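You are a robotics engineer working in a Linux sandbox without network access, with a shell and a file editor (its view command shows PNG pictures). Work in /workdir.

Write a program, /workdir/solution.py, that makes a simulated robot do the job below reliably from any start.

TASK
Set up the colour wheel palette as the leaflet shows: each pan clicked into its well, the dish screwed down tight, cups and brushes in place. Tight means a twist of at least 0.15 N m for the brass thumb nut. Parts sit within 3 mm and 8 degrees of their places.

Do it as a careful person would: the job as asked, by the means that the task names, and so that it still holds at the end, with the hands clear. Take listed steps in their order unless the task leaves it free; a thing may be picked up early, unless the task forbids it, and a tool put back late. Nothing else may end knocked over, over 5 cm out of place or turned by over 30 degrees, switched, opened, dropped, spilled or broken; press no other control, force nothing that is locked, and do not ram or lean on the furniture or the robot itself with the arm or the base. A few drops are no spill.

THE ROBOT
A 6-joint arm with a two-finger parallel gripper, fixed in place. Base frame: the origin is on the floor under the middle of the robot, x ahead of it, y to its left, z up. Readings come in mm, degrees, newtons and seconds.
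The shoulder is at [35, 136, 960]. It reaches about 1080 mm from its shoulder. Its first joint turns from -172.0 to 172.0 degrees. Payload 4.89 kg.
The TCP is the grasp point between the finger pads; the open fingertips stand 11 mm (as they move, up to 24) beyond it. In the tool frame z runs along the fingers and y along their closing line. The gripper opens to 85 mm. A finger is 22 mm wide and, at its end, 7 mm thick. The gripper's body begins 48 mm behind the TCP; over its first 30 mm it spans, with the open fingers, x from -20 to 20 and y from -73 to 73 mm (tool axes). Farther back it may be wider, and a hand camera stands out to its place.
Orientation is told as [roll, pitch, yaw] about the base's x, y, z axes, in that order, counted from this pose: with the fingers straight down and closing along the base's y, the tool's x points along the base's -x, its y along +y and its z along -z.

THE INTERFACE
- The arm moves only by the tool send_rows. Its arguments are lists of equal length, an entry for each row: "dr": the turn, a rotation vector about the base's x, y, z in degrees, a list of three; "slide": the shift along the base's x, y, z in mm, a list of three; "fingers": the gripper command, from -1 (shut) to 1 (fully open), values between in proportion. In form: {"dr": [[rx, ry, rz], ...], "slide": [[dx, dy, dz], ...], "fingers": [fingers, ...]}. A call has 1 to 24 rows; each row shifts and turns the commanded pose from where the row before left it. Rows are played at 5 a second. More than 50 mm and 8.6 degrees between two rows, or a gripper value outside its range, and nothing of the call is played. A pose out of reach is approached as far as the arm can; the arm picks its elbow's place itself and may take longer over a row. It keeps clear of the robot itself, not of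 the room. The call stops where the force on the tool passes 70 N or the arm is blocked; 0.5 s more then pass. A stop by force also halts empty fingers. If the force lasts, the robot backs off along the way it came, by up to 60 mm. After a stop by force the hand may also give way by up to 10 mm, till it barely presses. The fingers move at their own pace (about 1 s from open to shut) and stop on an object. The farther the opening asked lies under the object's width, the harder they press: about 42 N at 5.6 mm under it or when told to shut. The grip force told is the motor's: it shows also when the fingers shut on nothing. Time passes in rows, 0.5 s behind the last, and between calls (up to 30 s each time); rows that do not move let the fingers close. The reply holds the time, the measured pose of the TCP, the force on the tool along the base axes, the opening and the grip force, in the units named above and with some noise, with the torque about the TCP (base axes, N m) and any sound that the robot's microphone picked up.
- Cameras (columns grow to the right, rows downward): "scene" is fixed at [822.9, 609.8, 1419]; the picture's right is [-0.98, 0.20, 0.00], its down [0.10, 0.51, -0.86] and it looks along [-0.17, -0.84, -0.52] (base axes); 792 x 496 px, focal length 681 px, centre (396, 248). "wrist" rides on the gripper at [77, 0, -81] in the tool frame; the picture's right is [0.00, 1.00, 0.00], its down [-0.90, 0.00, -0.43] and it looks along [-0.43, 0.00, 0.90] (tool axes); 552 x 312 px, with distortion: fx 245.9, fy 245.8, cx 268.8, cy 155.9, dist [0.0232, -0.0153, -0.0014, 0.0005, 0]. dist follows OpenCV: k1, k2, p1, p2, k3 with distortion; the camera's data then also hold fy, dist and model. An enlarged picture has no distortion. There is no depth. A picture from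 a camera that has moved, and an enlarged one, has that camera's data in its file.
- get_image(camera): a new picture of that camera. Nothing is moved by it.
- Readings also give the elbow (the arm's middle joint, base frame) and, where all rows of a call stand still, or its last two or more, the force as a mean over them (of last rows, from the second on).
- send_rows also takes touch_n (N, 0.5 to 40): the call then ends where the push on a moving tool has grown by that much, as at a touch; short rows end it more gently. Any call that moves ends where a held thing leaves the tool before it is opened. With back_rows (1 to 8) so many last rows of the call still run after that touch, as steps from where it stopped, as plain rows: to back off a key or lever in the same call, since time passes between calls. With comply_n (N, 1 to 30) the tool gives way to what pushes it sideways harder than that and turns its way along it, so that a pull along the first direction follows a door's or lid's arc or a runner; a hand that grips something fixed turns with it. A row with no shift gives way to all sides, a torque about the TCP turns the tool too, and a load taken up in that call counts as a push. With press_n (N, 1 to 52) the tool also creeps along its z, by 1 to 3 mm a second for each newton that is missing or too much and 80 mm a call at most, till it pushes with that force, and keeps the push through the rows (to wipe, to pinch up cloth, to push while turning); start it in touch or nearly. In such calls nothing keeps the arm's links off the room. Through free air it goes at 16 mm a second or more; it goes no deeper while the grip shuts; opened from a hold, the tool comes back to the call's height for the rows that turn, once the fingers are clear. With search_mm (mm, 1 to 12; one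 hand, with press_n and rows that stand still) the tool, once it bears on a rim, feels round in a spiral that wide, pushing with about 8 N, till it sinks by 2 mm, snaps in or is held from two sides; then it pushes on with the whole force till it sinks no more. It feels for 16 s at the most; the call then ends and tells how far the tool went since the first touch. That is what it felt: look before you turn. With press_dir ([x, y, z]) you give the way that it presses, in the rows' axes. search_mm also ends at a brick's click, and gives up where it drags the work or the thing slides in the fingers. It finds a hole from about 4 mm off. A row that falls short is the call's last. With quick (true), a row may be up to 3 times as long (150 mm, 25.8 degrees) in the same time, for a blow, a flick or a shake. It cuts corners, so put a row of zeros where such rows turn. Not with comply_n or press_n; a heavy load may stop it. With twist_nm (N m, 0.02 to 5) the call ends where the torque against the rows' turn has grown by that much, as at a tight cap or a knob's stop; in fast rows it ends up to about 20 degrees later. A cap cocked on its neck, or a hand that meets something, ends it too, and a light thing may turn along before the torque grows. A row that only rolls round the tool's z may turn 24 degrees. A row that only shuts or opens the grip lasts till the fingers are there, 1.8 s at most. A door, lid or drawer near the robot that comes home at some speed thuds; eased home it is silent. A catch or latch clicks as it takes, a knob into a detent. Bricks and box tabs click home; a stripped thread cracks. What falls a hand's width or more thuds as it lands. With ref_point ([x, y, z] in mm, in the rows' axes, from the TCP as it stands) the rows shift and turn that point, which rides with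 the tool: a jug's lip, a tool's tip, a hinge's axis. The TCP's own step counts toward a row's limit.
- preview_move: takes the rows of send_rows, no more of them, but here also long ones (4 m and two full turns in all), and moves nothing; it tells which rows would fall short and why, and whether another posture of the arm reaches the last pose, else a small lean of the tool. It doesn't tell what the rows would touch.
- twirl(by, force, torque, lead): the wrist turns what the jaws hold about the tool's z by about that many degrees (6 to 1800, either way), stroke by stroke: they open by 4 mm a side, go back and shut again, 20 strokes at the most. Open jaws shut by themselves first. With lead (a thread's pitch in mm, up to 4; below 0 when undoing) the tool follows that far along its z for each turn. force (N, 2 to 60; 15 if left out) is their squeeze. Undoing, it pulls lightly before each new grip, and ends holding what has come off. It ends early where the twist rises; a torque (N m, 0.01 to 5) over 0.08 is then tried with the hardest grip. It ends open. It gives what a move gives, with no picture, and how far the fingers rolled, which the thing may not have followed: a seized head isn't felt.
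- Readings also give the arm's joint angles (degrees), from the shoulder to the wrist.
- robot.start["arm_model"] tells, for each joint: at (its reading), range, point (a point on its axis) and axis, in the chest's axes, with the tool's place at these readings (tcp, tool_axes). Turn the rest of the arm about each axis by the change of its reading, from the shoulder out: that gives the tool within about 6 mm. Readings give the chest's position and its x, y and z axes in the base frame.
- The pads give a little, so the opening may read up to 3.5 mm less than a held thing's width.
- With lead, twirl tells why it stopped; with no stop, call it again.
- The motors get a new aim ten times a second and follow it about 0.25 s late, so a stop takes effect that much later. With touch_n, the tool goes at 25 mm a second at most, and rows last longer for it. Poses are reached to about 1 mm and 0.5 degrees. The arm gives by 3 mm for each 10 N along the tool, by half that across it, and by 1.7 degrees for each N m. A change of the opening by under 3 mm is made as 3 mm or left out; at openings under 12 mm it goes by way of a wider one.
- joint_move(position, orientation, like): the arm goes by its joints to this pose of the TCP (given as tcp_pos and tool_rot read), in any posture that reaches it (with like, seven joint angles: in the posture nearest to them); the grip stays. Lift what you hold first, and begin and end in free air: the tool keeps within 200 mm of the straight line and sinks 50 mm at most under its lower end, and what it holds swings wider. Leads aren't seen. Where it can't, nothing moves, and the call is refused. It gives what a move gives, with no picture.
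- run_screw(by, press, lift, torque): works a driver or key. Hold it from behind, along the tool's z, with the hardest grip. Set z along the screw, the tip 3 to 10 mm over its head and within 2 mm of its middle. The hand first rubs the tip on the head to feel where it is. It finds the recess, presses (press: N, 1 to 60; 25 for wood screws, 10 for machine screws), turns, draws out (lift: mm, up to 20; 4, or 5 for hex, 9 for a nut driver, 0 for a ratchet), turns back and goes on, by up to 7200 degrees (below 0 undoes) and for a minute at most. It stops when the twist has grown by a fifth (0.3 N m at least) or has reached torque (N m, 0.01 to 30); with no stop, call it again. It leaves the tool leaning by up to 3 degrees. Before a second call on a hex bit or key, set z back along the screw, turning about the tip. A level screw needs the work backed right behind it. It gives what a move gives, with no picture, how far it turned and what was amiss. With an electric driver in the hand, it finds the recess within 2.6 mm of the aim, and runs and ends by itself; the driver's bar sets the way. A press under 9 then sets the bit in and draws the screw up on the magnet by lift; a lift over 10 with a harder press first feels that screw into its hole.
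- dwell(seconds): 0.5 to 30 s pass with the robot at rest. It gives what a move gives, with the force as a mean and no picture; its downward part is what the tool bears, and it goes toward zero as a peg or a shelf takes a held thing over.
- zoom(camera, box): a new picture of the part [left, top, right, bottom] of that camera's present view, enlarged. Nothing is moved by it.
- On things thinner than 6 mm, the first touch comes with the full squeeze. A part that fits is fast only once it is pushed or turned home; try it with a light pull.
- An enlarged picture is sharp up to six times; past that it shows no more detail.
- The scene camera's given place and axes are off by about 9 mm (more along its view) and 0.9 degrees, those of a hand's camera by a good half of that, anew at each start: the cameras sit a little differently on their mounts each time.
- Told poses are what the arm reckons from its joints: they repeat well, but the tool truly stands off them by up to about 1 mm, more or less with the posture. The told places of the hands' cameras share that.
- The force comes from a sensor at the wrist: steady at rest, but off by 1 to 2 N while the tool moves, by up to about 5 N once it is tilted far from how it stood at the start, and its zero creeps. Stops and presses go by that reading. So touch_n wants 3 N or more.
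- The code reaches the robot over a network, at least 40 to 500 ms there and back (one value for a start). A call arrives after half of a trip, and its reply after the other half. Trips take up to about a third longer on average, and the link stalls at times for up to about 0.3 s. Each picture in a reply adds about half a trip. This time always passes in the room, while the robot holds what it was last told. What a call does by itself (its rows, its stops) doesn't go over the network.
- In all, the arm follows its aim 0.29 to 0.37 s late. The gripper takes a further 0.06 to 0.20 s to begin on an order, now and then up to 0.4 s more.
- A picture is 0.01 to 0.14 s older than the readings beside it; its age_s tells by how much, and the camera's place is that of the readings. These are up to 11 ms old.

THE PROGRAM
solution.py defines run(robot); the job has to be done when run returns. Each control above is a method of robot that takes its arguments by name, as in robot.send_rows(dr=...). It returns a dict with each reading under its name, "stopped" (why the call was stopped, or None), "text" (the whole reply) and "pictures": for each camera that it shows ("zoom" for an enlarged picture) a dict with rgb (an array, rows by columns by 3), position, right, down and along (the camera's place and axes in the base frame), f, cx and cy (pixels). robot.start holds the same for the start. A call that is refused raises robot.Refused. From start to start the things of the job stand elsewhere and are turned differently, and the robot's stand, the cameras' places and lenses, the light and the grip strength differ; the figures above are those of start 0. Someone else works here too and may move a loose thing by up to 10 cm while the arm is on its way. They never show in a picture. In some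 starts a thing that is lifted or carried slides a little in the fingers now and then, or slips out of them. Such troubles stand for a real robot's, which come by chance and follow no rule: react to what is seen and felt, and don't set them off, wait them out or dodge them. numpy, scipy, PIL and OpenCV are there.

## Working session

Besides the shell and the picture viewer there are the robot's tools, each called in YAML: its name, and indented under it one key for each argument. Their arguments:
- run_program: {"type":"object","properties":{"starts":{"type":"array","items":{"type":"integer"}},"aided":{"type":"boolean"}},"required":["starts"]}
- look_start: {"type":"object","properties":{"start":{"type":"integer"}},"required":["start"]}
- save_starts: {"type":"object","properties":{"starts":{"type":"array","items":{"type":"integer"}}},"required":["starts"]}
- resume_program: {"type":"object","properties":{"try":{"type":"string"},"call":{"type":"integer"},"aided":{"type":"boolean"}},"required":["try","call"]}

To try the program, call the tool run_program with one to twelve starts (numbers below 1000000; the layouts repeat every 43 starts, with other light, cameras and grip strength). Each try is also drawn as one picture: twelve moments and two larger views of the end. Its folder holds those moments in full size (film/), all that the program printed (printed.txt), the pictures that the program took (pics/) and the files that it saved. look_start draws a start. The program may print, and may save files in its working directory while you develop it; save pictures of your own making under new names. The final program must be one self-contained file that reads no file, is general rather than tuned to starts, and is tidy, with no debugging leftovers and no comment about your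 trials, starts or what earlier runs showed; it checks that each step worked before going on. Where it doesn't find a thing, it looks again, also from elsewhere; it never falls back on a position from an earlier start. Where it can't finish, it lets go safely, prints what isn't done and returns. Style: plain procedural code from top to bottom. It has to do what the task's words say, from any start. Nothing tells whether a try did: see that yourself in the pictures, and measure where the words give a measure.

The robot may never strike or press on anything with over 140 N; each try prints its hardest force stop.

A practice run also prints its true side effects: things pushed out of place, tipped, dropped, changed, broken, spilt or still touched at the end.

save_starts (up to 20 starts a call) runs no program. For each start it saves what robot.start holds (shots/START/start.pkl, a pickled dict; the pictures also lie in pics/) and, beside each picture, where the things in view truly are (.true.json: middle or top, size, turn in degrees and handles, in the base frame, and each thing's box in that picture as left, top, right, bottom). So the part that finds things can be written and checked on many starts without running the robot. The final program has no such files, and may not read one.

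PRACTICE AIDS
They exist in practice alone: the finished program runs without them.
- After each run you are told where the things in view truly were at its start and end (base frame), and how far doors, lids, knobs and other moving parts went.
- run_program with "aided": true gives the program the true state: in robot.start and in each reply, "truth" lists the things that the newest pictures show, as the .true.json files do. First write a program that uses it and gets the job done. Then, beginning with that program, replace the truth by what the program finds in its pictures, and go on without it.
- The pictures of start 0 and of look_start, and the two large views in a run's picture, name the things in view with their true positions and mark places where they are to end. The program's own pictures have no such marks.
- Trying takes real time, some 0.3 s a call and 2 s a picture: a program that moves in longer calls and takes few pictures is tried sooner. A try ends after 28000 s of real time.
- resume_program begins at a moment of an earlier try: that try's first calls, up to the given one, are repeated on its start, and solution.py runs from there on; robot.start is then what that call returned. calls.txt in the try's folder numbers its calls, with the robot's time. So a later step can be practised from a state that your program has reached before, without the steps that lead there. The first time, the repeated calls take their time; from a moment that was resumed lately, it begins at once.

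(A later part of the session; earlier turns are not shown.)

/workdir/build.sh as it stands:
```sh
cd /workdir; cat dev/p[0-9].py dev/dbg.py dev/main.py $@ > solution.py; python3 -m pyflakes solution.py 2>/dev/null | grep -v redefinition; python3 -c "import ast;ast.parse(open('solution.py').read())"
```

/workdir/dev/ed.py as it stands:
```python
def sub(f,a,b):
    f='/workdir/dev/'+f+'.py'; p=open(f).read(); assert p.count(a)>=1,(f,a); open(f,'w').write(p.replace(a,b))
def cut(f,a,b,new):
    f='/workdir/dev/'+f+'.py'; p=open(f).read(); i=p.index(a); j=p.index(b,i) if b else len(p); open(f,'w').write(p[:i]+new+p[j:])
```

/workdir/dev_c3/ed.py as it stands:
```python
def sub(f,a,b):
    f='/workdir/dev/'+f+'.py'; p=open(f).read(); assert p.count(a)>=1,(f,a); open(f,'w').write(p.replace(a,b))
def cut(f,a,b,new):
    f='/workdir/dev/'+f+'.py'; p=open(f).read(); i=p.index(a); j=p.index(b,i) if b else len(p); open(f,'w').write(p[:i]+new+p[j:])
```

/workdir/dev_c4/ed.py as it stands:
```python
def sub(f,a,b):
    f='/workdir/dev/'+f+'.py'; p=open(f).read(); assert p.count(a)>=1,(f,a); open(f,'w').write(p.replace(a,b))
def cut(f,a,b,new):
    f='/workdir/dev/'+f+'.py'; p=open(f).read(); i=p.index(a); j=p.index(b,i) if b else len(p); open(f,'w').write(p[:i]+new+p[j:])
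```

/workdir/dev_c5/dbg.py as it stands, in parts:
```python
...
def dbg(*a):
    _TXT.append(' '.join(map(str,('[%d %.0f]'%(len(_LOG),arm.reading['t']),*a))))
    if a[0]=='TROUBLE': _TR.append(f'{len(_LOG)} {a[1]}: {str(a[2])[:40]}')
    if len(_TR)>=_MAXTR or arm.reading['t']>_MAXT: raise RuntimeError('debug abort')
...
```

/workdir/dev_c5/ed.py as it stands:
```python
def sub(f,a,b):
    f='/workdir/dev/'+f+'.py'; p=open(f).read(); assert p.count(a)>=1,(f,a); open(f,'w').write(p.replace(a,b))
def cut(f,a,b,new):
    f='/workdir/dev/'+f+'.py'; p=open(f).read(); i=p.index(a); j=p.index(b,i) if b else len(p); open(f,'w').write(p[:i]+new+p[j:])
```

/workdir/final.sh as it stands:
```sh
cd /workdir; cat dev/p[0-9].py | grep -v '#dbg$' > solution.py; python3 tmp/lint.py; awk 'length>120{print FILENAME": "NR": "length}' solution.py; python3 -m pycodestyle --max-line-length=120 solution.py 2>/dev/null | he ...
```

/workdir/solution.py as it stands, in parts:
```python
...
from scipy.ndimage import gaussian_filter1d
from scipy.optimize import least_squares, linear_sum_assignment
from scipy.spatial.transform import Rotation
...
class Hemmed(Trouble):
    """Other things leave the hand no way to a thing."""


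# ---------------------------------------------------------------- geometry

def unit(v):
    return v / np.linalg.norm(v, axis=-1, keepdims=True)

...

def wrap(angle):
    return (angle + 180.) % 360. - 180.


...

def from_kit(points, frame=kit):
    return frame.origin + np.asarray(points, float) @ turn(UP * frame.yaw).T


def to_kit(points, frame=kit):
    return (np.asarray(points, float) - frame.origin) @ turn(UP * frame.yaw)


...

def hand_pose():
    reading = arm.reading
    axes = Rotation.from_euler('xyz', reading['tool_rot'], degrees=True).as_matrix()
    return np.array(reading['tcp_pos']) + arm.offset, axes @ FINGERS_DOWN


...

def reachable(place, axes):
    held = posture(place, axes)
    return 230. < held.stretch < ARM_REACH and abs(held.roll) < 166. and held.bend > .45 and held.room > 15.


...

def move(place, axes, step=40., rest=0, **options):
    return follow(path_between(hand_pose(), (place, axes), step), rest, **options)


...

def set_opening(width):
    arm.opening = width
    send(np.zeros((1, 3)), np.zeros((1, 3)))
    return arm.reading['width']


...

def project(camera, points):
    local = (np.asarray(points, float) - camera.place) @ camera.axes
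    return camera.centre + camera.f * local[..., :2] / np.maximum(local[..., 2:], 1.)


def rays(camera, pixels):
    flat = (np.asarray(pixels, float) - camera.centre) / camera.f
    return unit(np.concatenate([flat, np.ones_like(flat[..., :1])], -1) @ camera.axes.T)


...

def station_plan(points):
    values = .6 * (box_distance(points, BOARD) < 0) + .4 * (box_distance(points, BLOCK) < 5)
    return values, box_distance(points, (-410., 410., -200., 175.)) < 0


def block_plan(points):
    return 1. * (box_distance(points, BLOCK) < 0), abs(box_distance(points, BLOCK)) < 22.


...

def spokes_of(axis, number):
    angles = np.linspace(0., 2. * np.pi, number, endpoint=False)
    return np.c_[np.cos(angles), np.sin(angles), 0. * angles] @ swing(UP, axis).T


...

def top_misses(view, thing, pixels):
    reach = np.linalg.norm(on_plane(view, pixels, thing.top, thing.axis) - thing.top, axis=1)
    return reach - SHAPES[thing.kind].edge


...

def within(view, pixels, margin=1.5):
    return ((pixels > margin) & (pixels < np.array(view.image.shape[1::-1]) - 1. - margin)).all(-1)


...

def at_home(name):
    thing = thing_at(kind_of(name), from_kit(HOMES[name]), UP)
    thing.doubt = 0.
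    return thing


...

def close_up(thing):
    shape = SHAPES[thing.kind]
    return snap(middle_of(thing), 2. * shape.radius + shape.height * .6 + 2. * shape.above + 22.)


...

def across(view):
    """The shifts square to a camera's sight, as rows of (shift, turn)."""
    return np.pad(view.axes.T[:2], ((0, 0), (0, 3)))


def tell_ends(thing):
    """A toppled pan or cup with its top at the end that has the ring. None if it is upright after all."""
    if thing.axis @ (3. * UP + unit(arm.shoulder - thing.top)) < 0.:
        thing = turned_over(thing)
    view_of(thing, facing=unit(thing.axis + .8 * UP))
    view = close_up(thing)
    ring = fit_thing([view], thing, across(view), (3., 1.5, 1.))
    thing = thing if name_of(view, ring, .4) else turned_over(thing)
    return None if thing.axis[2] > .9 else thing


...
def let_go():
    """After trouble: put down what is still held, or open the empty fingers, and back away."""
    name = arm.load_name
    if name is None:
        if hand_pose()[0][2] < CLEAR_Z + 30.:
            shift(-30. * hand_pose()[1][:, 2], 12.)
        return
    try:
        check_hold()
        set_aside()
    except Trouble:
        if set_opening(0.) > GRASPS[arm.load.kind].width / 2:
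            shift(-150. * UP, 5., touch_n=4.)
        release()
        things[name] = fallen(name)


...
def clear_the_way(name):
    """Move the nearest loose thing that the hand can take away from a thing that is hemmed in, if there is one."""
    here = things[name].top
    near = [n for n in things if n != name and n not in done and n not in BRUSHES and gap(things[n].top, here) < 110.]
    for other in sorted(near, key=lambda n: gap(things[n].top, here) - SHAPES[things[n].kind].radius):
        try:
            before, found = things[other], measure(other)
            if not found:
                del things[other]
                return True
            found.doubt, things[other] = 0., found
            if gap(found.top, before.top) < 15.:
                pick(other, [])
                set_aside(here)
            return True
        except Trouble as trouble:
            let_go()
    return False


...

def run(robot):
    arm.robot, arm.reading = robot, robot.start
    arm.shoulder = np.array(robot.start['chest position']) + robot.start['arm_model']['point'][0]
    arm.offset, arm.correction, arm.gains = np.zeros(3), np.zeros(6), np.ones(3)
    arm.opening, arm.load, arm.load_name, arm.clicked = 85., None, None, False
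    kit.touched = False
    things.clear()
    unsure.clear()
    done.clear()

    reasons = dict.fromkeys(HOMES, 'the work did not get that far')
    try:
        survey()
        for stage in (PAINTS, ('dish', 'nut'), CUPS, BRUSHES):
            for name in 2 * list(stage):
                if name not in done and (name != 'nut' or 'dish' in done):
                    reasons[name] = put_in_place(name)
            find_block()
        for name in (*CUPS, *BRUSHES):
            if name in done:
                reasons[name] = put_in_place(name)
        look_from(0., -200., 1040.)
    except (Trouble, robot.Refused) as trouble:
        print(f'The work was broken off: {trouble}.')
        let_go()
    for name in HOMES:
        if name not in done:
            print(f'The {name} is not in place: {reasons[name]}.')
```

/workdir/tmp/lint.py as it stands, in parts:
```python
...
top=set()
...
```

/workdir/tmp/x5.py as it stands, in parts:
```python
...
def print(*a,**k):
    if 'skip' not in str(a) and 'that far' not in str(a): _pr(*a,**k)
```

```bash
cd /workdir && python3 - <<'E'
import sys,re; sys.path.insert(0,'/workdir/dev')
from ed import *
sub('p1','from scipy.optimize import least_squares, linear_sum_assignment','from scipy.optimize import least_squares')
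sub('p3','def across(view):','def shifts_across(view):')
sub('p3','thing, across(view)','thing, shifts_across(view)')
sub('p4','thing, across(view)','thing, shifts_across(view)')
sub('p4','''        except Trouble as trouble:
            dbg('TROUBLE', other, 'clearing', trouble)  #dbg''','''        except SETBACKS:
            dbg('TROUBLE', other, 'clearing')  #dbg''')
sub('p1','''    """Other things leave the hand no way to a thing."""

''','''    """Other things leave the hand no way to a thing."""


# A fit to a poor picture can also fail within the numerical libraries.
SETBACKS = (Trouble, ValueError, cv2.error)

''')
sub('p4','''        except Trouble as trouble:
            dbg('TROUBLE', name, trouble)''','''        except SETBACKS as trouble:
            dbg('TROUBLE', name, trouble)''')
sub('p4','''    except Trouble:
        if set_opening''','''    except SETBACKS:
        if set_opening''')
sub('p4','except (Trouble, robot.Refused) as trouble:','except (*SETBACKS, robot.Refused) as trouble:')
docs={'p1':{
'def wrap(angle):':'The same angle between -180 and 180.',
'def from_kit(points, frame=kit):':"Base-frame points from points of the kit's frame.",
'def to_kit(points, frame=kit):':"Points of the kit's frame from base-frame points.",
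'def hand_pose():':"The tool's place and axes at the last reading.",
'def reachable(place, axes):':'Whether the arm can hold a tool pose, well within its limits and clear of the walls.',
'def move(place, axes, step=40., rest=0, **options):':'Go straight to a tool pose, and tell why the move was stopped, if it was.',
'def set_opening(width):':'Drive the fingers to an opening, and tell the one that they reach.',
'def project(camera, points):':'The pixels at which a camera sees points.',
'def rays(camera, pixels):':'The directions in which a camera sees pixels.',
'def station_plan(points):':'The board with the block on it, as the scene camera shows them.',
'def block_plan(points):':"The block's top within a band round its edge."},
'p2':{
'def spokes_of(axis, number):':'Unit vectors spread evenly round an axis.',
'def top_misses(view, thing, pixels):':"How far pixels lie outside the circle on a thing's top.",
'def within(view, pixels, margin=1.5):':'Which pixels lie inside a picture.'},
'p3':{
'def at_home(name):':'A thing as it stands in its place.',
'def close_up(thing):':'An enlarged picture that a thing nearly fills.'},
'p4':{'def run(robot):':'Find everything, then set in the pans, the dish with its nut, the cups and the brushes, in that order.'}}
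for f,d in docs.items():
    for k,v in d.items(): sub(f,k+'\n',k+'\n    """'+v+'"""\n')
E
sh final.sh; sed -n '/^def let_go/,$p' solution.py; sh build.sh
```

```text
unused top: set()
no doc: ['unit', 'angle_between', 'bearing', 'kind_of', 'middle_of', 'as_balls']
1732 solution.py
def let_go():
    """After trouble: put down what is still held, or open the empty fingers, and back away."""
    name = arm.load_name
    if name is None:
        if hand_pose()[0][2] < CLEAR_Z + 30.:
            shift(-30. * hand_pose()[1][:, 2], 12.)
        return
    try:
        check_hold()
        set_aside()
    except SETBACKS:
        if set_opening(0.) > GRASPS[arm.load.kind].width / 2:
            shift(-150. * UP, 5., touch_n=4.)
        release()
        things[name] = fallen(name)


def misfit(name):
    """How far a thing's top is from its place; endless if the thing isn't seated upright."""
    thing, home = things[name], from_kit(HOMES[name])
    seated = abs(thing.top[2] - home[2]) < (6. if name in BRUSHES else 2.5) and angle_between(thing.axis, UP) < 7.5
    return gap(thing.top, home) if seated else np.inf


def clear_the_way(name):
    """Move the nearest loose thing that the hand can take away from a thing that is hemmed in, if there is one."""
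    here = things[name].top
    near = [n for n in things if n != name and n not in done and n not in BRUSHES and gap(things[n].top, here) < 110.]
    for other in sorted(near, key=lambda n: gap(things[n].top, here) - SHAPES[things[n].kind].radius):
        try:
            before, found = things[other], measure(other)
            if not found:
                del things[other]
                return True
            found.doubt, things[other] = 0., found
            if gap(found.top, before.top) < 15.:
                pick(other, [])
                set_aside(here)
            return True
        except SETBACKS:
            let_go()
    return False


def straighten(name):
    """Set a brush upright that leans in its hole."""
    brush, home = things[name], from_kit(HOMES[name])
    brush.axis = unit(np.r_[(brush.top - home)[:2], SHAPES[name].height])
    grip(name, [])
    upright = pose_for(np.r_[home[:2], brush.top[2]], hand_pose()[1])
    move(*upright, 1., rest=1)
    settle(*upright, .4)
    release()


def put_in_place(name):
    """Bring a thing to its place and see that it is there. Tell why that failed, if it did."""
    tried, fastened, why = [], name not in PAINTS and name != 'nut', 'it did not stay in its place'
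    done.discard(name)
    for _ in range(9):
        try:
            thing = inspect(name)
            if kit.touched and misfit(name) > 2.:
                find_block()
            kit.touched = False
            if name in BRUSHES and 2.6 < misfit(name) < 11.:
                why = 'it leans in its hole'
                straighten(name)
            elif fastened and misfit(name) < 2.8:
                if name in PAINTS:
                    kit.origin = kit.origin + .5 * (thing.top - from_kit(HOMES[name])) * [1., 1., 0.]
                done.add(name)
                return None
            elif name == 'nut' and gap(thing.top, from_kit(HOMES[name])) < 4. and thing.axis[2] > .98:
                why = 'it does not run down tight'
                grip(name, [])
                kit.touched, fastened = True, tighten(back_first=fastened)
                release()
            elif pick(name, tried):
                kit.touched, fastened = True, False
                bring_home(name)
                fastened = tighten() if name == 'nut' else True
                release()
            else:
                set_aside(thing.top if thing.axis[2] < .5 else None)
                tried.clear()
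        except SETBACKS as trouble:
            why = str(trouble)
            let_go()
            if name not in things or isinstance(trouble, Hemmed) and not clear_the_way(name):
                break
    return why


def survey():
    """Find the station in the scene picture, and then the block and the loose things with the wrist camera."""
    scene = camera_of(arm.robot.start['pictures']['scene'])
    tint = np.clip(warmth(cv2.GaussianBlur(scene.image, (0, 0), 1.)), -.3, 1.3)
    _, kit.origin, kit.yaw = match_plan(scene, tint, 758., (0., 0.), 1500., 6., range(-180, 180, 3), station_plan)
    vars(station).update(vars(kit))
    place, axes = hand_pose()
    move(np.r_[place[:2], 920.], axes)
    views = find_block(calibrate=True)
    vars(station).update(vars(kit))
    for view in views:
        note(view)
    for _ in scan():
        if all([is_known(name) for name in HOMES]):
            break


def run(robot):
    """Find everything, then set in the pans, the dish with its nut, the cups and the brushes, in that order."""
    arm.robot, arm.reading = robot, robot.start
    arm.shoulder = np.array(robot.start['chest position']) + robot.start['arm_model']['point'][0]
    arm.offset, arm.correction, arm.gains = np.zeros(3), np.zeros(6), np.ones(3)
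    arm.opening, arm.load, arm.load_name, arm.clicked = 85., None, None, False
    kit.touched = False
    things.clear()
    unsure.clear()
    done.clear()

    reasons = dict.fromkeys(HOMES, 'the work did not get that far')
    try:
        survey()
        for stage in (PAINTS, ('dish', 'nut'), CUPS, BRUSHES):
            for name in 2 * list(stage):
                if name not in done and (name != 'nut' or 'dish' in done):
                    reasons[name] = put_in_place(name)
            find_block()
        for name in (*CUPS, *BRUSHES):
            if name in done:
                reasons[name] = put_in_place(name)
        look_from(0., -200., 1040.)
    except (*SETBACKS, robot.Refused) as trouble:
        print(f'The work was broken off: {trouble}.')
        let_go()
    for name in HOMES:
        if name not in done:
            print(f'The {name} is not in place: {reasons[name]}.')
```

run_program:
  starts: [18,20,21,22,24,26,28,29,30]

```text
start 18: the program ran to its end; ended at 1190 s after 619 calls; force stops 0; side effects: none; picture: runs/028_start18/film.png
truly, at the start (base frame, mm): palette block middle [653.0, 222.0, 774.0], turned -90.0 degrees; mixing dish middle [767.0, -110.0, 759.0], turned 24.0 degrees; water cup middle [577.0, 28.0, 771.0], turned -90.0 degrees; water cup middle [657.0, 27.0, 771.0], turned -90.0 degrees; short red brush middle [617.0, -112.0, 767.0], turned -90.0 degrees; short blue brush middle [614.0, -36.0, 766.0], turned -90.0 degrees; short green brush middle [611.0, -74.0, 764.0], turned -90.0 degrees; round yellow pan middle [452.0, 318.0, 748.0], turned 144.0 degrees; round orange pan middle [622.0, 490.0, 757.0], turned -91.0 degrees; round red pan middle [743.0, 537.0, 757.0], turned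 54.0 degrees; round pink pan middle [811.0, 548.0, 757.0], turned 176.0 degrees; round purple pan middle [798.0, 175.0, 757.0], turned 120.0 degrees; round blue pan middle [392.0, 424.0, 748.0], turned 23.0 degrees; round teal pan middle [730.0, 427.0, 757.0], turned 100.0 degrees; round green pan middle [441.0, 373.0, 748.0], turned 176.0 degrees; round beige pan middle [408.0, 579.0, 748.0], turned 82.0 degrees
truly, at the end (base frame, mm): palette block middle [653.0, 220.0, 774.0], turned -90.0 degrees; mixing dish middle [652.0, 260.0, 787.0], turned 25.0 degrees; water cup middle [587.0, 119.0, 793.0], turned -91.0 degrees; water cup middle [649.0, 120.0, 793.0], turned -90.0 degrees; short red brush middle [723.0, 151.0, 854.0], turned -101.0 degrees; short blue brush middle [722.0, 125.0, 851.0], turned 0.0 degrees; short green brush middle [723.0, 100.0, 848.0], turned 0.0 degrees; round yellow pan middle [729.0, 260.0, 780.0], turned 144.0 degrees; round orange pan middle [719.0, 222.0, 780.0], turned -41.0 degrees; round red pan middle [691.0, 194.0, 780.0], turned 74.0 degrees; round pink pan middle [653.0, 184.0, 780.0], turned 166.0 degrees; round purple pan middle [615.0, 194.0, 780.0], turned 120.0 degrees; round blue pan middle [587.0, 222.0, 780.0], turned -7.0 degrees; round teal pan middle [577.0, 260.0, 780.0], turned 70.0 degrees; round green pan middle [587.0, 298.0, 780.0], turned 146.0 degrees; round beige pan middle [615.0, 326.0, 780.0], turned 53.0 degrees
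real 1013 pics 260
SUMMARY done 19 64 yellow pan: it has moved

start 20: the program ran to its end; ended at 983 s after 586 calls; force stops 0; side effects: none; picture: runs/028_start20/film.png
truly, at the start (base frame, mm): palette block middle [661.0, -392.0, 774.0], turned -135.0 degrees; mixing dish middle [499.0, -721.0, 759.0], turned -80.0 degrees; water cup middle [470.0, -477.0, 771.0], turned -135.0 degrees; water cup middle [527.0, -534.0, 771.0], turned -135.0 degrees; short red brush middle [400.0, -604.0, 767.0], turned -135.0 degrees; short blue brush middle [451.0, -548.0, 766.0], turned -135.0 degrees; short green brush middle [422.0, -572.0, 764.0], turned -135.0 degrees; round yellow pan middle [529.0, -195.0, 748.0], turned 22.0 degrees; round orange pan middle [760.0, -203.0, 757.0], turned -50.0 degrees; round red pan middle [992.0, -189.0, 754.0], turned -83.0 degrees; round pink pan middle [974.0, -250.0, 757.0], turned 51.0 degrees; round purple pan middle [816.0, -441.0, 757.0], turned 123.0 degrees; round blue pan middle [626.0, -86.0, 748.0], turned 162.0 degrees; round teal pan middle [741.0, -511.0, 757.0], turned 120.0 degrees; round green pan middle [888.0, -192.0, 757.0], turned 14.0 degrees; round beige pan middle [713.0, -161.0, 757.0], turned 81.0 degrees
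truly, at the end (base frame, mm): palette block middle [659.0, -392.0, 774.0], turned -135.0 degrees; mixing dish middle [687.0, -364.0, 787.0], turned -89.0 degrees; water cup middle [542.0, -417.0, 793.0], turned -135.0 degrees; water cup middle [585.0, -460.0, 793.0], turned -135.0 degrees; short red brush middle [661.0, -490.0, 854.0], turned -161.0 degrees; short blue brush middle [643.0, -508.0, 851.0], turned -55.0 degrees; short green brush middle [624.0, -527.0, 848.0], turned -57.0 degrees; round yellow pan middle [741.0, -417.0, 780.0], turned 23.0 degrees; round orange pan middle [707.0, -437.0, 780.0], turned 0.0 degrees; round red pan middle [668.0, -437.0, 780.0], turned -89.0 degrees; round pink pan middle [634.0, -418.0, 780.0], turned 40.0 degrees; round purple pan middle [614.0, -384.0, 780.0], turned 173.0 degrees; round blue pan middle [614.0, -344.0, 780.0], turned 163.0 degrees; round teal pan middle [633.0, -310.0, 780.0], turned 100.0 degrees; round green pan middle [667.0, -290.0, 780.0], turned -16.0 degrees; round beige pan middle [707.0, -290.0, 780.0], turned 71.0 degrees
real 898 pics 241
SUMMARY done 19 73 red pan: it has moved

start 21: the program ran to its end; ended at 1046 s after 620 calls; force stops 0; side effects: none; picture: runs/028_start21/film.png
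truly, at the start (base frame, mm): palette block middle [661.0, -322.0, 774.0], turned -135.0 degrees; mixing dish middle [535.0, -679.0, 758.0], turned 128.0 degrees; water cup middle [438.0, -313.0, 762.0], turned -157.0 degrees; water cup middle [527.0, -463.0, 771.0], turned -135.0 degrees; short red brush middle [400.0, -533.0, 767.0], turned -135.0 degrees; short blue brush middle [451.0, -477.0, 766.0], turned -135.0 degrees; short green brush middle [422.0, -502.0, 764.0], turned -135.0 degrees; round yellow pan middle [615.0, -94.0, 748.0], turned -162.0 degrees; round orange pan middle [875.0, -37.0, 757.0], turned 42.0 degrees; round red pan middle [961.0, -260.0, 754.0], turned -54.0 degrees; round pink pan middle [1034.0, -158.0, 754.0], turned -16.0 degrees; round purple pan middle [737.0, -444.0, 757.0], turned -64.0 degrees; round blue pan middle [733.0, -105.0, 757.0], turned -132.0 degrees; round teal pan middle [873.0, -269.0, 757.0], turned 159.0 degrees; round green pan middle [841.0, -4.0, 757.0], turned 119.0 degrees; round beige pan middle [703.0, 36.0, 748.0], turned -118.0 degrees
truly, at the end (base frame, mm): palette block middle [661.0, -323.0, 774.0], turned -135.0 degrees; mixing dish middle [688.0, -295.0, 787.0], turned 137.0 degrees; water cup middle [544.0, -348.0, 793.0], turned -157.0 degrees; water cup middle [587.0, -391.0, 793.0], turned -135.0 degrees; short red brush middle [663.0, -421.0, 854.0], turned -144.0 degrees; short blue brush middle [644.0, -440.0, 851.0], turned -45.0 degrees; short green brush middle [627.0, -458.0, 849.0], turned -46.0 degrees; round yellow pan middle [743.0, -348.0, 780.0], turned -162.0 degrees; round orange pan middle [709.0, -368.0, 780.0], turned 93.0 degrees; round red pan middle [670.0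, -368.0, 780.0], turned 17.0 degrees; round pink pan middle [635.0, -349.0, 780.0], turned -31.0 degrees; round purple pan middle [616.0, -315.0, 780.0], turned -63.0 degrees; round blue pan middle [615.0, -275.0, 780.0], turned -131.0 degrees; round teal pan middle [635.0, -241.0, 780.0], turned 140.0 degrees; round green pan middle [669.0, -221.0, 780.0], turned 89.0 degrees; round beige pan middle [708.0, -221.0, 780.0], turned -147.0 degrees
real 946 pics 250
SUMMARY done 19

start 22: the program ran to its end; ended at 931 s after 582 calls; force stops 0; side effects: none; picture: runs/028_start22/film.png
truly, at the start (base frame, mm): palette block middle [645.0, 140.0, 774.0], turned -90.0 degrees; mixing dish middle [757.0, -150.0, 759.0], turned -90.0 degrees; water cup middle [570.0, -55.0, 771.0], turned -90.0 degrees; water cup middle [650.0, -55.0, 771.0], turned -90.0 degrees; short red brush middle [610.0, -194.0, 767.0], turned -90.0 degrees; short blue brush middle [607.0, -118.0, 766.0], turned -90.0 degrees; short green brush middle [604.0, -156.0, 764.0], turned -90.0 degrees; round yellow pan middle [526.0, 328.0, 757.0], turned 43.0 degrees; round orange pan middle [408.0, 434.0, 748.0], turned -179.0 degrees; round red pan middle [813.0, 458.0, 754.0], turned -51.0 degrees; round pink pan middle [674.0, 518.0, 754.0], turned -163.0 degrees; round purple pan middle [783.0, 286.0, 757.0], turned -149.0 degrees; round blue pan middle [556.0, 392.0, 757.0], turned -72.0 degrees; round teal pan middle [627.0, 331.0, 757.0], turned -90.0 degrees; round green pan middle [689.0, 455.0, 757.0], turned -90.0 degrees; round beige pan middle [506.0, 277.0, 754.0], turned -83.0 degrees
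truly, at the end (base frame, mm): palette block middle [643.0, 139.0, 774.0], turned -90.0 degrees; mixing dish middle [644.0, 179.0, 787.0], turned -91.0 degrees; water cup middle [578.0, 39.0, 793.0], turned -90.0 degrees; water cup middle [639.0, 39.0, 793.0], turned -90.0 degrees; short red brush middle [713.0, 71.0, 854.0], turned -113.0 degrees; short blue brush middle [714.0, 45.0, 851.0], turned -2.0 degrees; short green brush middle [713.0, 19.0, 848.0], turned -10.0 degrees; round yellow pan middle [719.0, 179.0, 780.0], turned 44.0 degrees; round orange pan middle [709.0, 141.0, 780.0], turned 112.0 degrees; round red pan middle [681.0, 113.0, 780.0], turned 25.0 degrees; round pink pan middle [643.0, 103.0, 780.0], turned 151.0 degrees; round purple pan middle [605.0, 113.0, 780.0], turned -179.0 degrees; round blue pan middle [577.0, 140.0, 780.0], turned -101.0 degrees; round teal pan middle [567.0, 178.0, 780.0], turned -120.0 degrees; round green pan middle [577.0, 216.0, 780.0], turned -120.0 degrees; round beige pan middle [605.0, 244.0, 780.0], turned -82.0 degrees
real 857 pics 235
SUMMARY done 19

start 24: the program ran to its end; ended at 1179 s after 606 calls; force stops 0; side effects: none; picture: runs/028_start24/film.png
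truly, at the start (base frame, mm): palette block middle [595.0, 140.0, 774.0], turned -90.0 degrees; mixing dish middle [756.0, -231.0, 758.0], turned -74.0 degrees; water cup middle [520.0, -55.0, 771.0], turned -90.0 degrees; water cup middle [580.0, -53.0, 771.0], turned 92.0 degrees; short red brush middle [559.0, -194.0, 767.0], turned -90.0 degrees; short blue brush middle [556.0, -118.0, 766.0], turned -90.0 degrees; short green brush middle [553.0, -156.0, 764.0], turned -90.0 degrees; round yellow pan middle [457.0, 254.0, 754.0], turned -14.0 degrees; round orange pan middle [416.0, 495.0, 748.0], turned -22.0 degrees; round red pan middle [551.0, 519.0, 754.0], turned -136.0 degrees; round pink pan middle [748.0, 470.0, 757.0], turned 21.0 degrees; round purple pan middle [701.0, 331.0, 757.0], turned -90.0 degrees; round blue pan middle [559.0, 439.0, 757.0], turned -10.0 degrees; round teal pan middle [577.0, 331.0, 757.0], turned -90.0 degrees; round green pan middle [639.0, 455.0, 757.0], turned -90.0 degrees; round beige pan middle [400.0, 71.0, 748.0], turned 170.0 degrees
truly, at the end (base frame, mm): palette block middle [593.0, 137.0, 774.0], turned -89.0 degrees; mixing dish middle [594.0, 176.0, 787.0], turned -83.0 degrees; water cup middle [529.0, 36.0, 793.0], turned -90.0 degrees; water cup middle [590.0, 36.0, 793.0], turned 97.0 degrees; short red brush middle [664.0, 69.0, 854.0], turned -107.0 degrees; short blue brush middle [665.0, 43.0, 851.0], turned -20.0 degrees; short green brush middle [664.0, 17.0, 848.0], turned -9.0 degrees; round yellow pan middle [669.0, 178.0, 780.0], turned -11.0 degrees; round orange pan middle [659.0, 139.0, 780.0], turned 29.0 degrees; round red pan middle [631.0, 111.0, 780.0], turned -174.0 degrees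; round pink pan middle [594.0, 101.0, 780.0], turned -9.0 degrees; round purple pan middle [556.0, 111.0, 780.0], turned -149.0 degrees; round blue pan middle [527.0, 138.0, 780.0], turned -10.0 degrees; round teal pan middle [517.0, 176.0, 780.0], turned -119.0 degrees; round green pan middle [527.0, 214.0, 780.0], turned -39.0 degrees; round beige pan middle [554.0, 242.0, 780.0], turned 164.0 degrees
real 1047 pics 257
SUMMARY done 19 137 grey pan: it has moved

start 26: the program ran to its end; ended at 1055 s after 576 calls; force stops 0; side effects: none; picture: runs/028_start26/film.png
truly, at the start (base frame, mm): palette block middle [661.0, -393.0, 774.0], turned -135.0 degrees; mixing dish middle [500.0, -742.0, 759.0], turned -113.0 degrees; water cup middle [480.0, -492.0, 771.0], turned -46.0 degrees; water cup middle [578.0, -608.0, 771.0], turned 162.0 degrees; short red brush middle [400.0, -604.0, 767.0], turned -135.0 degrees; short blue brush middle [451.0, -548.0, 766.0], turned -135.0 degrees; short green brush middle [422.0, -572.0, 764.0], turned -135.0 degrees; round yellow pan middle [531.0, -236.0, 748.0], turned 114.0 degrees; round orange pan middle [803.0, -80.0, 757.0], turned 67.0 degrees; round red pan middle [1003.0, -232.0, 757.0], turned 129.0 degrees; round pink pan middle [966.0, -176.0, 757.0], turned 58.0 degrees; round purple pan middle [843.0, -405.0, 757.0], turned 9.0 degrees; round blue pan middle [857.0, -146.0, 757.0], turned 165.0 degrees; round teal pan middle [799.0, -456.0, 757.0], turned -97.0 degrees; round green pan middle [915.0, -201.0, 757.0], turned -135.0 degrees; round beige pan middle [762.0, -192.0, 757.0], turned 172.0 degrees
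truly, at the end (base frame, mm): palette block middle [654.0, -395.0, 774.0], turned -135.0 degrees; mixing dish middle [682.0, -367.0, 787.0], turned -123.0 degrees; water cup middle [581.0, -464.0, 793.0], turned -46.0 degrees; water cup middle [537.0, -420.0, 793.0], turned 161.0 degrees; short red brush middle [656.0, -493.0, 854.0], turned -155.0 degrees; short blue brush middle [638.0, -512.0, 851.0], turned -55.0 degrees; short green brush middle [620.0, -530.0, 848.0], turned -48.0 degrees; round yellow pan middle [736.0, -421.0, 780.0], turned 114.0 degrees; round orange pan middle [702.0, -440.0, 780.0], turned 17.0 degrees; round red pan middle [663.0, -440.0, 780.0], turned -161.0 degrees; round pink pan middle [629.0, -421.0, 780.0], turned 43.0 degrees; round purple pan middle [609.0, -387.0, 780.0], turned -50.0 degrees; round blue pan middle [609.0, -348.0, 780.0], turned 165.0 degrees; round teal pan middle [629.0, -313.0, 780.0], turned -107.0 degrees; round green pan middle [663.0, -294.0, 780.0], turned -165.0 degrees; round beige pan middle [702.0, -294.0, 780.0], turned 142.0 degrees
real 948 pics 236
SUMMARY done 19

start 28: the program ran to its end; ended at 1315 s after 639 calls; force stops 0; side effects: none; picture: runs/028_start28/film.png
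truly, at the start (base frame, mm): palette block middle [595.0, 340.0, 774.0], turned -90.0 degrees; mixing dish middle [765.0, 37.0, 757.0], turned -106.0 degrees; water cup middle [520.0, 145.0, 771.0], turned -90.0 degrees; water cup middle [600.0, 145.0, 771.0], turned -90.0 degrees; short red brush middle [559.0, 6.0, 767.0], turned -90.0 degrees; short blue brush middle [556.0, 82.0, 766.0], turned -90.0 degrees; short green brush middle [553.0, 44.0, 764.0], turned -90.0 degrees; round yellow pan middle [514.0, 622.0, 757.0], turned 163.0 degrees; round orange pan middle [620.0, 708.0, 757.0], turned 114.0 degrees; round red pan middle [688.0, 717.0, 755.0], turned 154.0 degrees; round pink pan middle [765.0, 628.0, 754.0], turned 143.0 degrees; round purple pan middle [734.0, 375.0, 757.0], turned -117.0 degrees; round blue pan middle [332.0, 359.0, 748.0], turned 173.0 degrees; round teal pan middle [577.0, 531.0, 757.0], turned -90.0 degrees; round green pan middle [492.0, 529.0, 757.0], turned 176.0 degrees; round beige pan middle [403.0, 551.0, 748.0], turned 161.0 degrees
truly, at the end (base frame, mm): palette block middle [594.0, 341.0, 774.0], turned -90.0 degrees; mixing dish middle [595.0, 380.0, 787.0], turned -85.0 degrees; water cup middle [528.0, 241.0, 793.0], turned -90.0 degrees; water cup middle [590.0, 240.0, 793.0], turned -90.0 degrees; short red brush middle [664.0, 273.0, 854.0], turned -110.0 degrees; short blue brush middle [664.0, 247.0, 851.0], turned -16.0 degrees; short green brush middle [664.0, 220.0, 848.0], turned -12.0 degrees; round yellow pan middle [670.0, 381.0, 780.0], turned 163.0 degrees; round orange pan middle [660.0, 343.0, 780.0], turned 145.0 degrees; round red pan middle [632.0, 315.0, 780.0], turned 131.0 degrees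; round pink pan middle [594.0, 305.0, 780.0], turned 148.0 degrees; round purple pan middle [556.0, 315.0, 780.0], turned -116.0 degrees; round blue pan middle [528.0, 343.0, 780.0], turned 143.0 degrees; round teal pan middle [518.0, 381.0, 780.0], turned -111.0 degrees; round green pan middle [529.0, 419.0, 780.0], turned 146.0 degrees; round beige pan middle [557.0, 447.0, 780.0], turned 124.0 degrees
real 1091 pics 262
SUMMARY done 19 75 orange pan: lost

start 29: the program ran to its end; ended at 1115 s after 586 calls; force stops 0; side effects: none; picture: runs/028_start29/film.png
truly, at the start (base frame, mm): palette block middle [696.0, -357.0, 774.0], turned -135.0 degrees; mixing dish middle [571.0, -689.0, 759.0], turned -145.0 degrees; water cup middle [505.0, -442.0, 771.0], turned -135.0 degrees; water cup middle [562.0, -499.0, 771.0], turned -135.0 degrees; short red brush middle [435.0, -568.0, 767.0], turned -135.0 degrees; short blue brush middle [487.0, -512.0, 766.0], turned -135.0 degrees; short green brush middle [458.0, -537.0, 764.0], turned -135.0 degrees; round yellow pan middle [628.0, -161.0, 748.0], turned 23.0 degrees; round orange pan middle [779.0, -92.0, 757.0], turned -81.0 degrees; round red pan middle [1036.0, -257.0, 754.0], turned -116.0 degrees; round pink pan middle [950.0, -253.0, 757.0], turned -135.0 degrees; round purple pan middle [890.0, -295.0, 757.0], turned 122.0 degrees; round blue pan middle [764.0, -10.0, 748.0], turned 9.0 degrees; round teal pan middle [819.0, -209.0, 757.0], turned -135.0 degrees; round green pan middle [914.0, -179.0, 757.0], turned -149.0 degrees; round beige pan middle [920.0, -103.0, 757.0], turned -32.0 degrees
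truly, at the end (base frame, mm): palette block middle [694.0, -355.0, 774.0], turned -135.0 degrees; mixing dish middle [722.0, -328.0, 787.0], turned -156.0 degrees; water cup middle [577.0, -379.0, 793.0], turned -135.0 degrees; water cup middle [621.0, -424.0, 793.0], turned -135.0 degrees; short red brush middle [696.0, -453.0, 854.0], turned -154.0 degrees; short blue brush middle [677.0, -471.0, 851.0], turned -45.0 degrees; short green brush middle [659.0, -490.0, 848.0], turned -59.0 degrees; round yellow pan middle [776.0, -381.0, 780.0], turned 23.0 degrees; round orange pan middle [742.0, -400.0, 780.0], turned -140.0 degrees; round red pan middle [703.0, -400.0, 780.0], turned -52.0 degrees; round pink pan middle [669.0, -381.0, 780.0], turned -150.0 degrees; round purple pan middle [649.0, -347.0, 780.0], turned -178.0 degrees; round blue pan middle [649.0, -307.0, 780.0], turned 10.0 degrees; round teal pan middle [669.0, -273.0, 780.0], turned 175.0 degrees; round green pan middle [703.0, -254.0, 780.0], turned -179.0 degrees; round beige pan middle [742.0, -254.0, 780.0], turned -62.0 degrees
real 942 pics 240
SUMMARY done 19

start 30: the program ran to its end; ended at 1040 s after 649 calls; force stops 0; side effects: none; picture: runs/028_start30/film.png
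truly, at the start (base frame, mm): palette block middle [645.0, 290.0, 774.0], turned -90.0 degrees; mixing dish middle [757.0, 0.0, 759.0], turned -90.0 degrees; water cup middle [570.0, 95.0, 771.0], turned -90.0 degrees; water cup middle [650.0, 95.0, 771.0], turned -90.0 degrees; short red brush middle [609.0, -44.0, 767.0], turned -90.0 degrees; short blue brush middle [606.0, 32.0, 766.0], turned -90.0 degrees; short green brush middle [603.0, -6.0, 764.0], turned -90.0 degrees; round yellow pan middle [506.0, 571.0, 754.0], turned 14.0 degrees; round orange pan middle [619.0, 609.0, 757.0], turned 42.0 degrees; round red pan middle [708.0, 666.0, 755.0], turned -122.0 degrees; round pink pan middle [746.0, 576.0, 757.0], turned 39.0 degrees; round purple pan middle [787.0, 354.0, 757.0], turned 101.0 degrees; round blue pan middle [650.0, 537.0, 757.0], turned -125.0 degrees; round teal pan middle [627.0, 481.0, 757.0], turned -90.0 degrees; round green pan middle [689.0, 605.0, 757.0], turned -90.0 degrees; round beige pan middle [517.0, 636.0, 757.0], turned -15.0 degrees
truly, at the end (base frame, mm): palette block middle [645.0, 290.0, 774.0], turned -90.0 degrees; mixing dish middle [647.0, 330.0, 787.0], turned -91.0 degrees; water cup middle [579.0, 190.0, 793.0], turned -90.0 degrees; water cup middle [641.0, 190.0, 793.0], turned -90.0 degrees; short red brush middle [715.0, 222.0, 854.0], turned -110.0 degrees; short blue brush middle [715.0, 196.0, 851.0], turned 5.0 degrees; short green brush middle [716.0, 170.0, 848.0], turned 1.0 degrees; round yellow pan middle [721.0, 330.0, 780.0], turned 23.0 degrees; round orange pan middle [711.0, 292.0, 780.0], turned 93.0 degrees; round red pan middle [683.0, 264.0, 780.0], turned 166.0 degrees; round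 pink pan middle [645.0, 254.0, 780.0], turned 79.0 degrees; round purple pan middle [607.0, 264.0, 780.0], turned 102.0 degrees; round blue pan middle [580.0, 292.0, 780.0], turned -125.0 degrees; round teal pan middle [569.0, 330.0, 780.0], turned -110.0 degrees; round green pan middle [580.0, 368.0, 780.0], turned -120.0 degrees; round beige pan middle [607.0, 396.0, 780.0], turned 65.0 degrees
real 962 pics 277
SUMMARY done 19 65 yellow pan: it has moved; 88 red pan: lost x2
```

```bash
cd /workdir && sh final.sh && wc -l solution.py && python3 -c "import ast;ast.parse(open('solution.py').read());print('ok')" && grep -n "open(\|imwrite\|truth\|dbg" solution.py | head
```

```text
unused top: set()
no doc: ['unit', 'angle_between', 'bearing', 'kind_of', 'middle_of', 'as_balls']
1732 solution.py
1732 solution.py
ok
```

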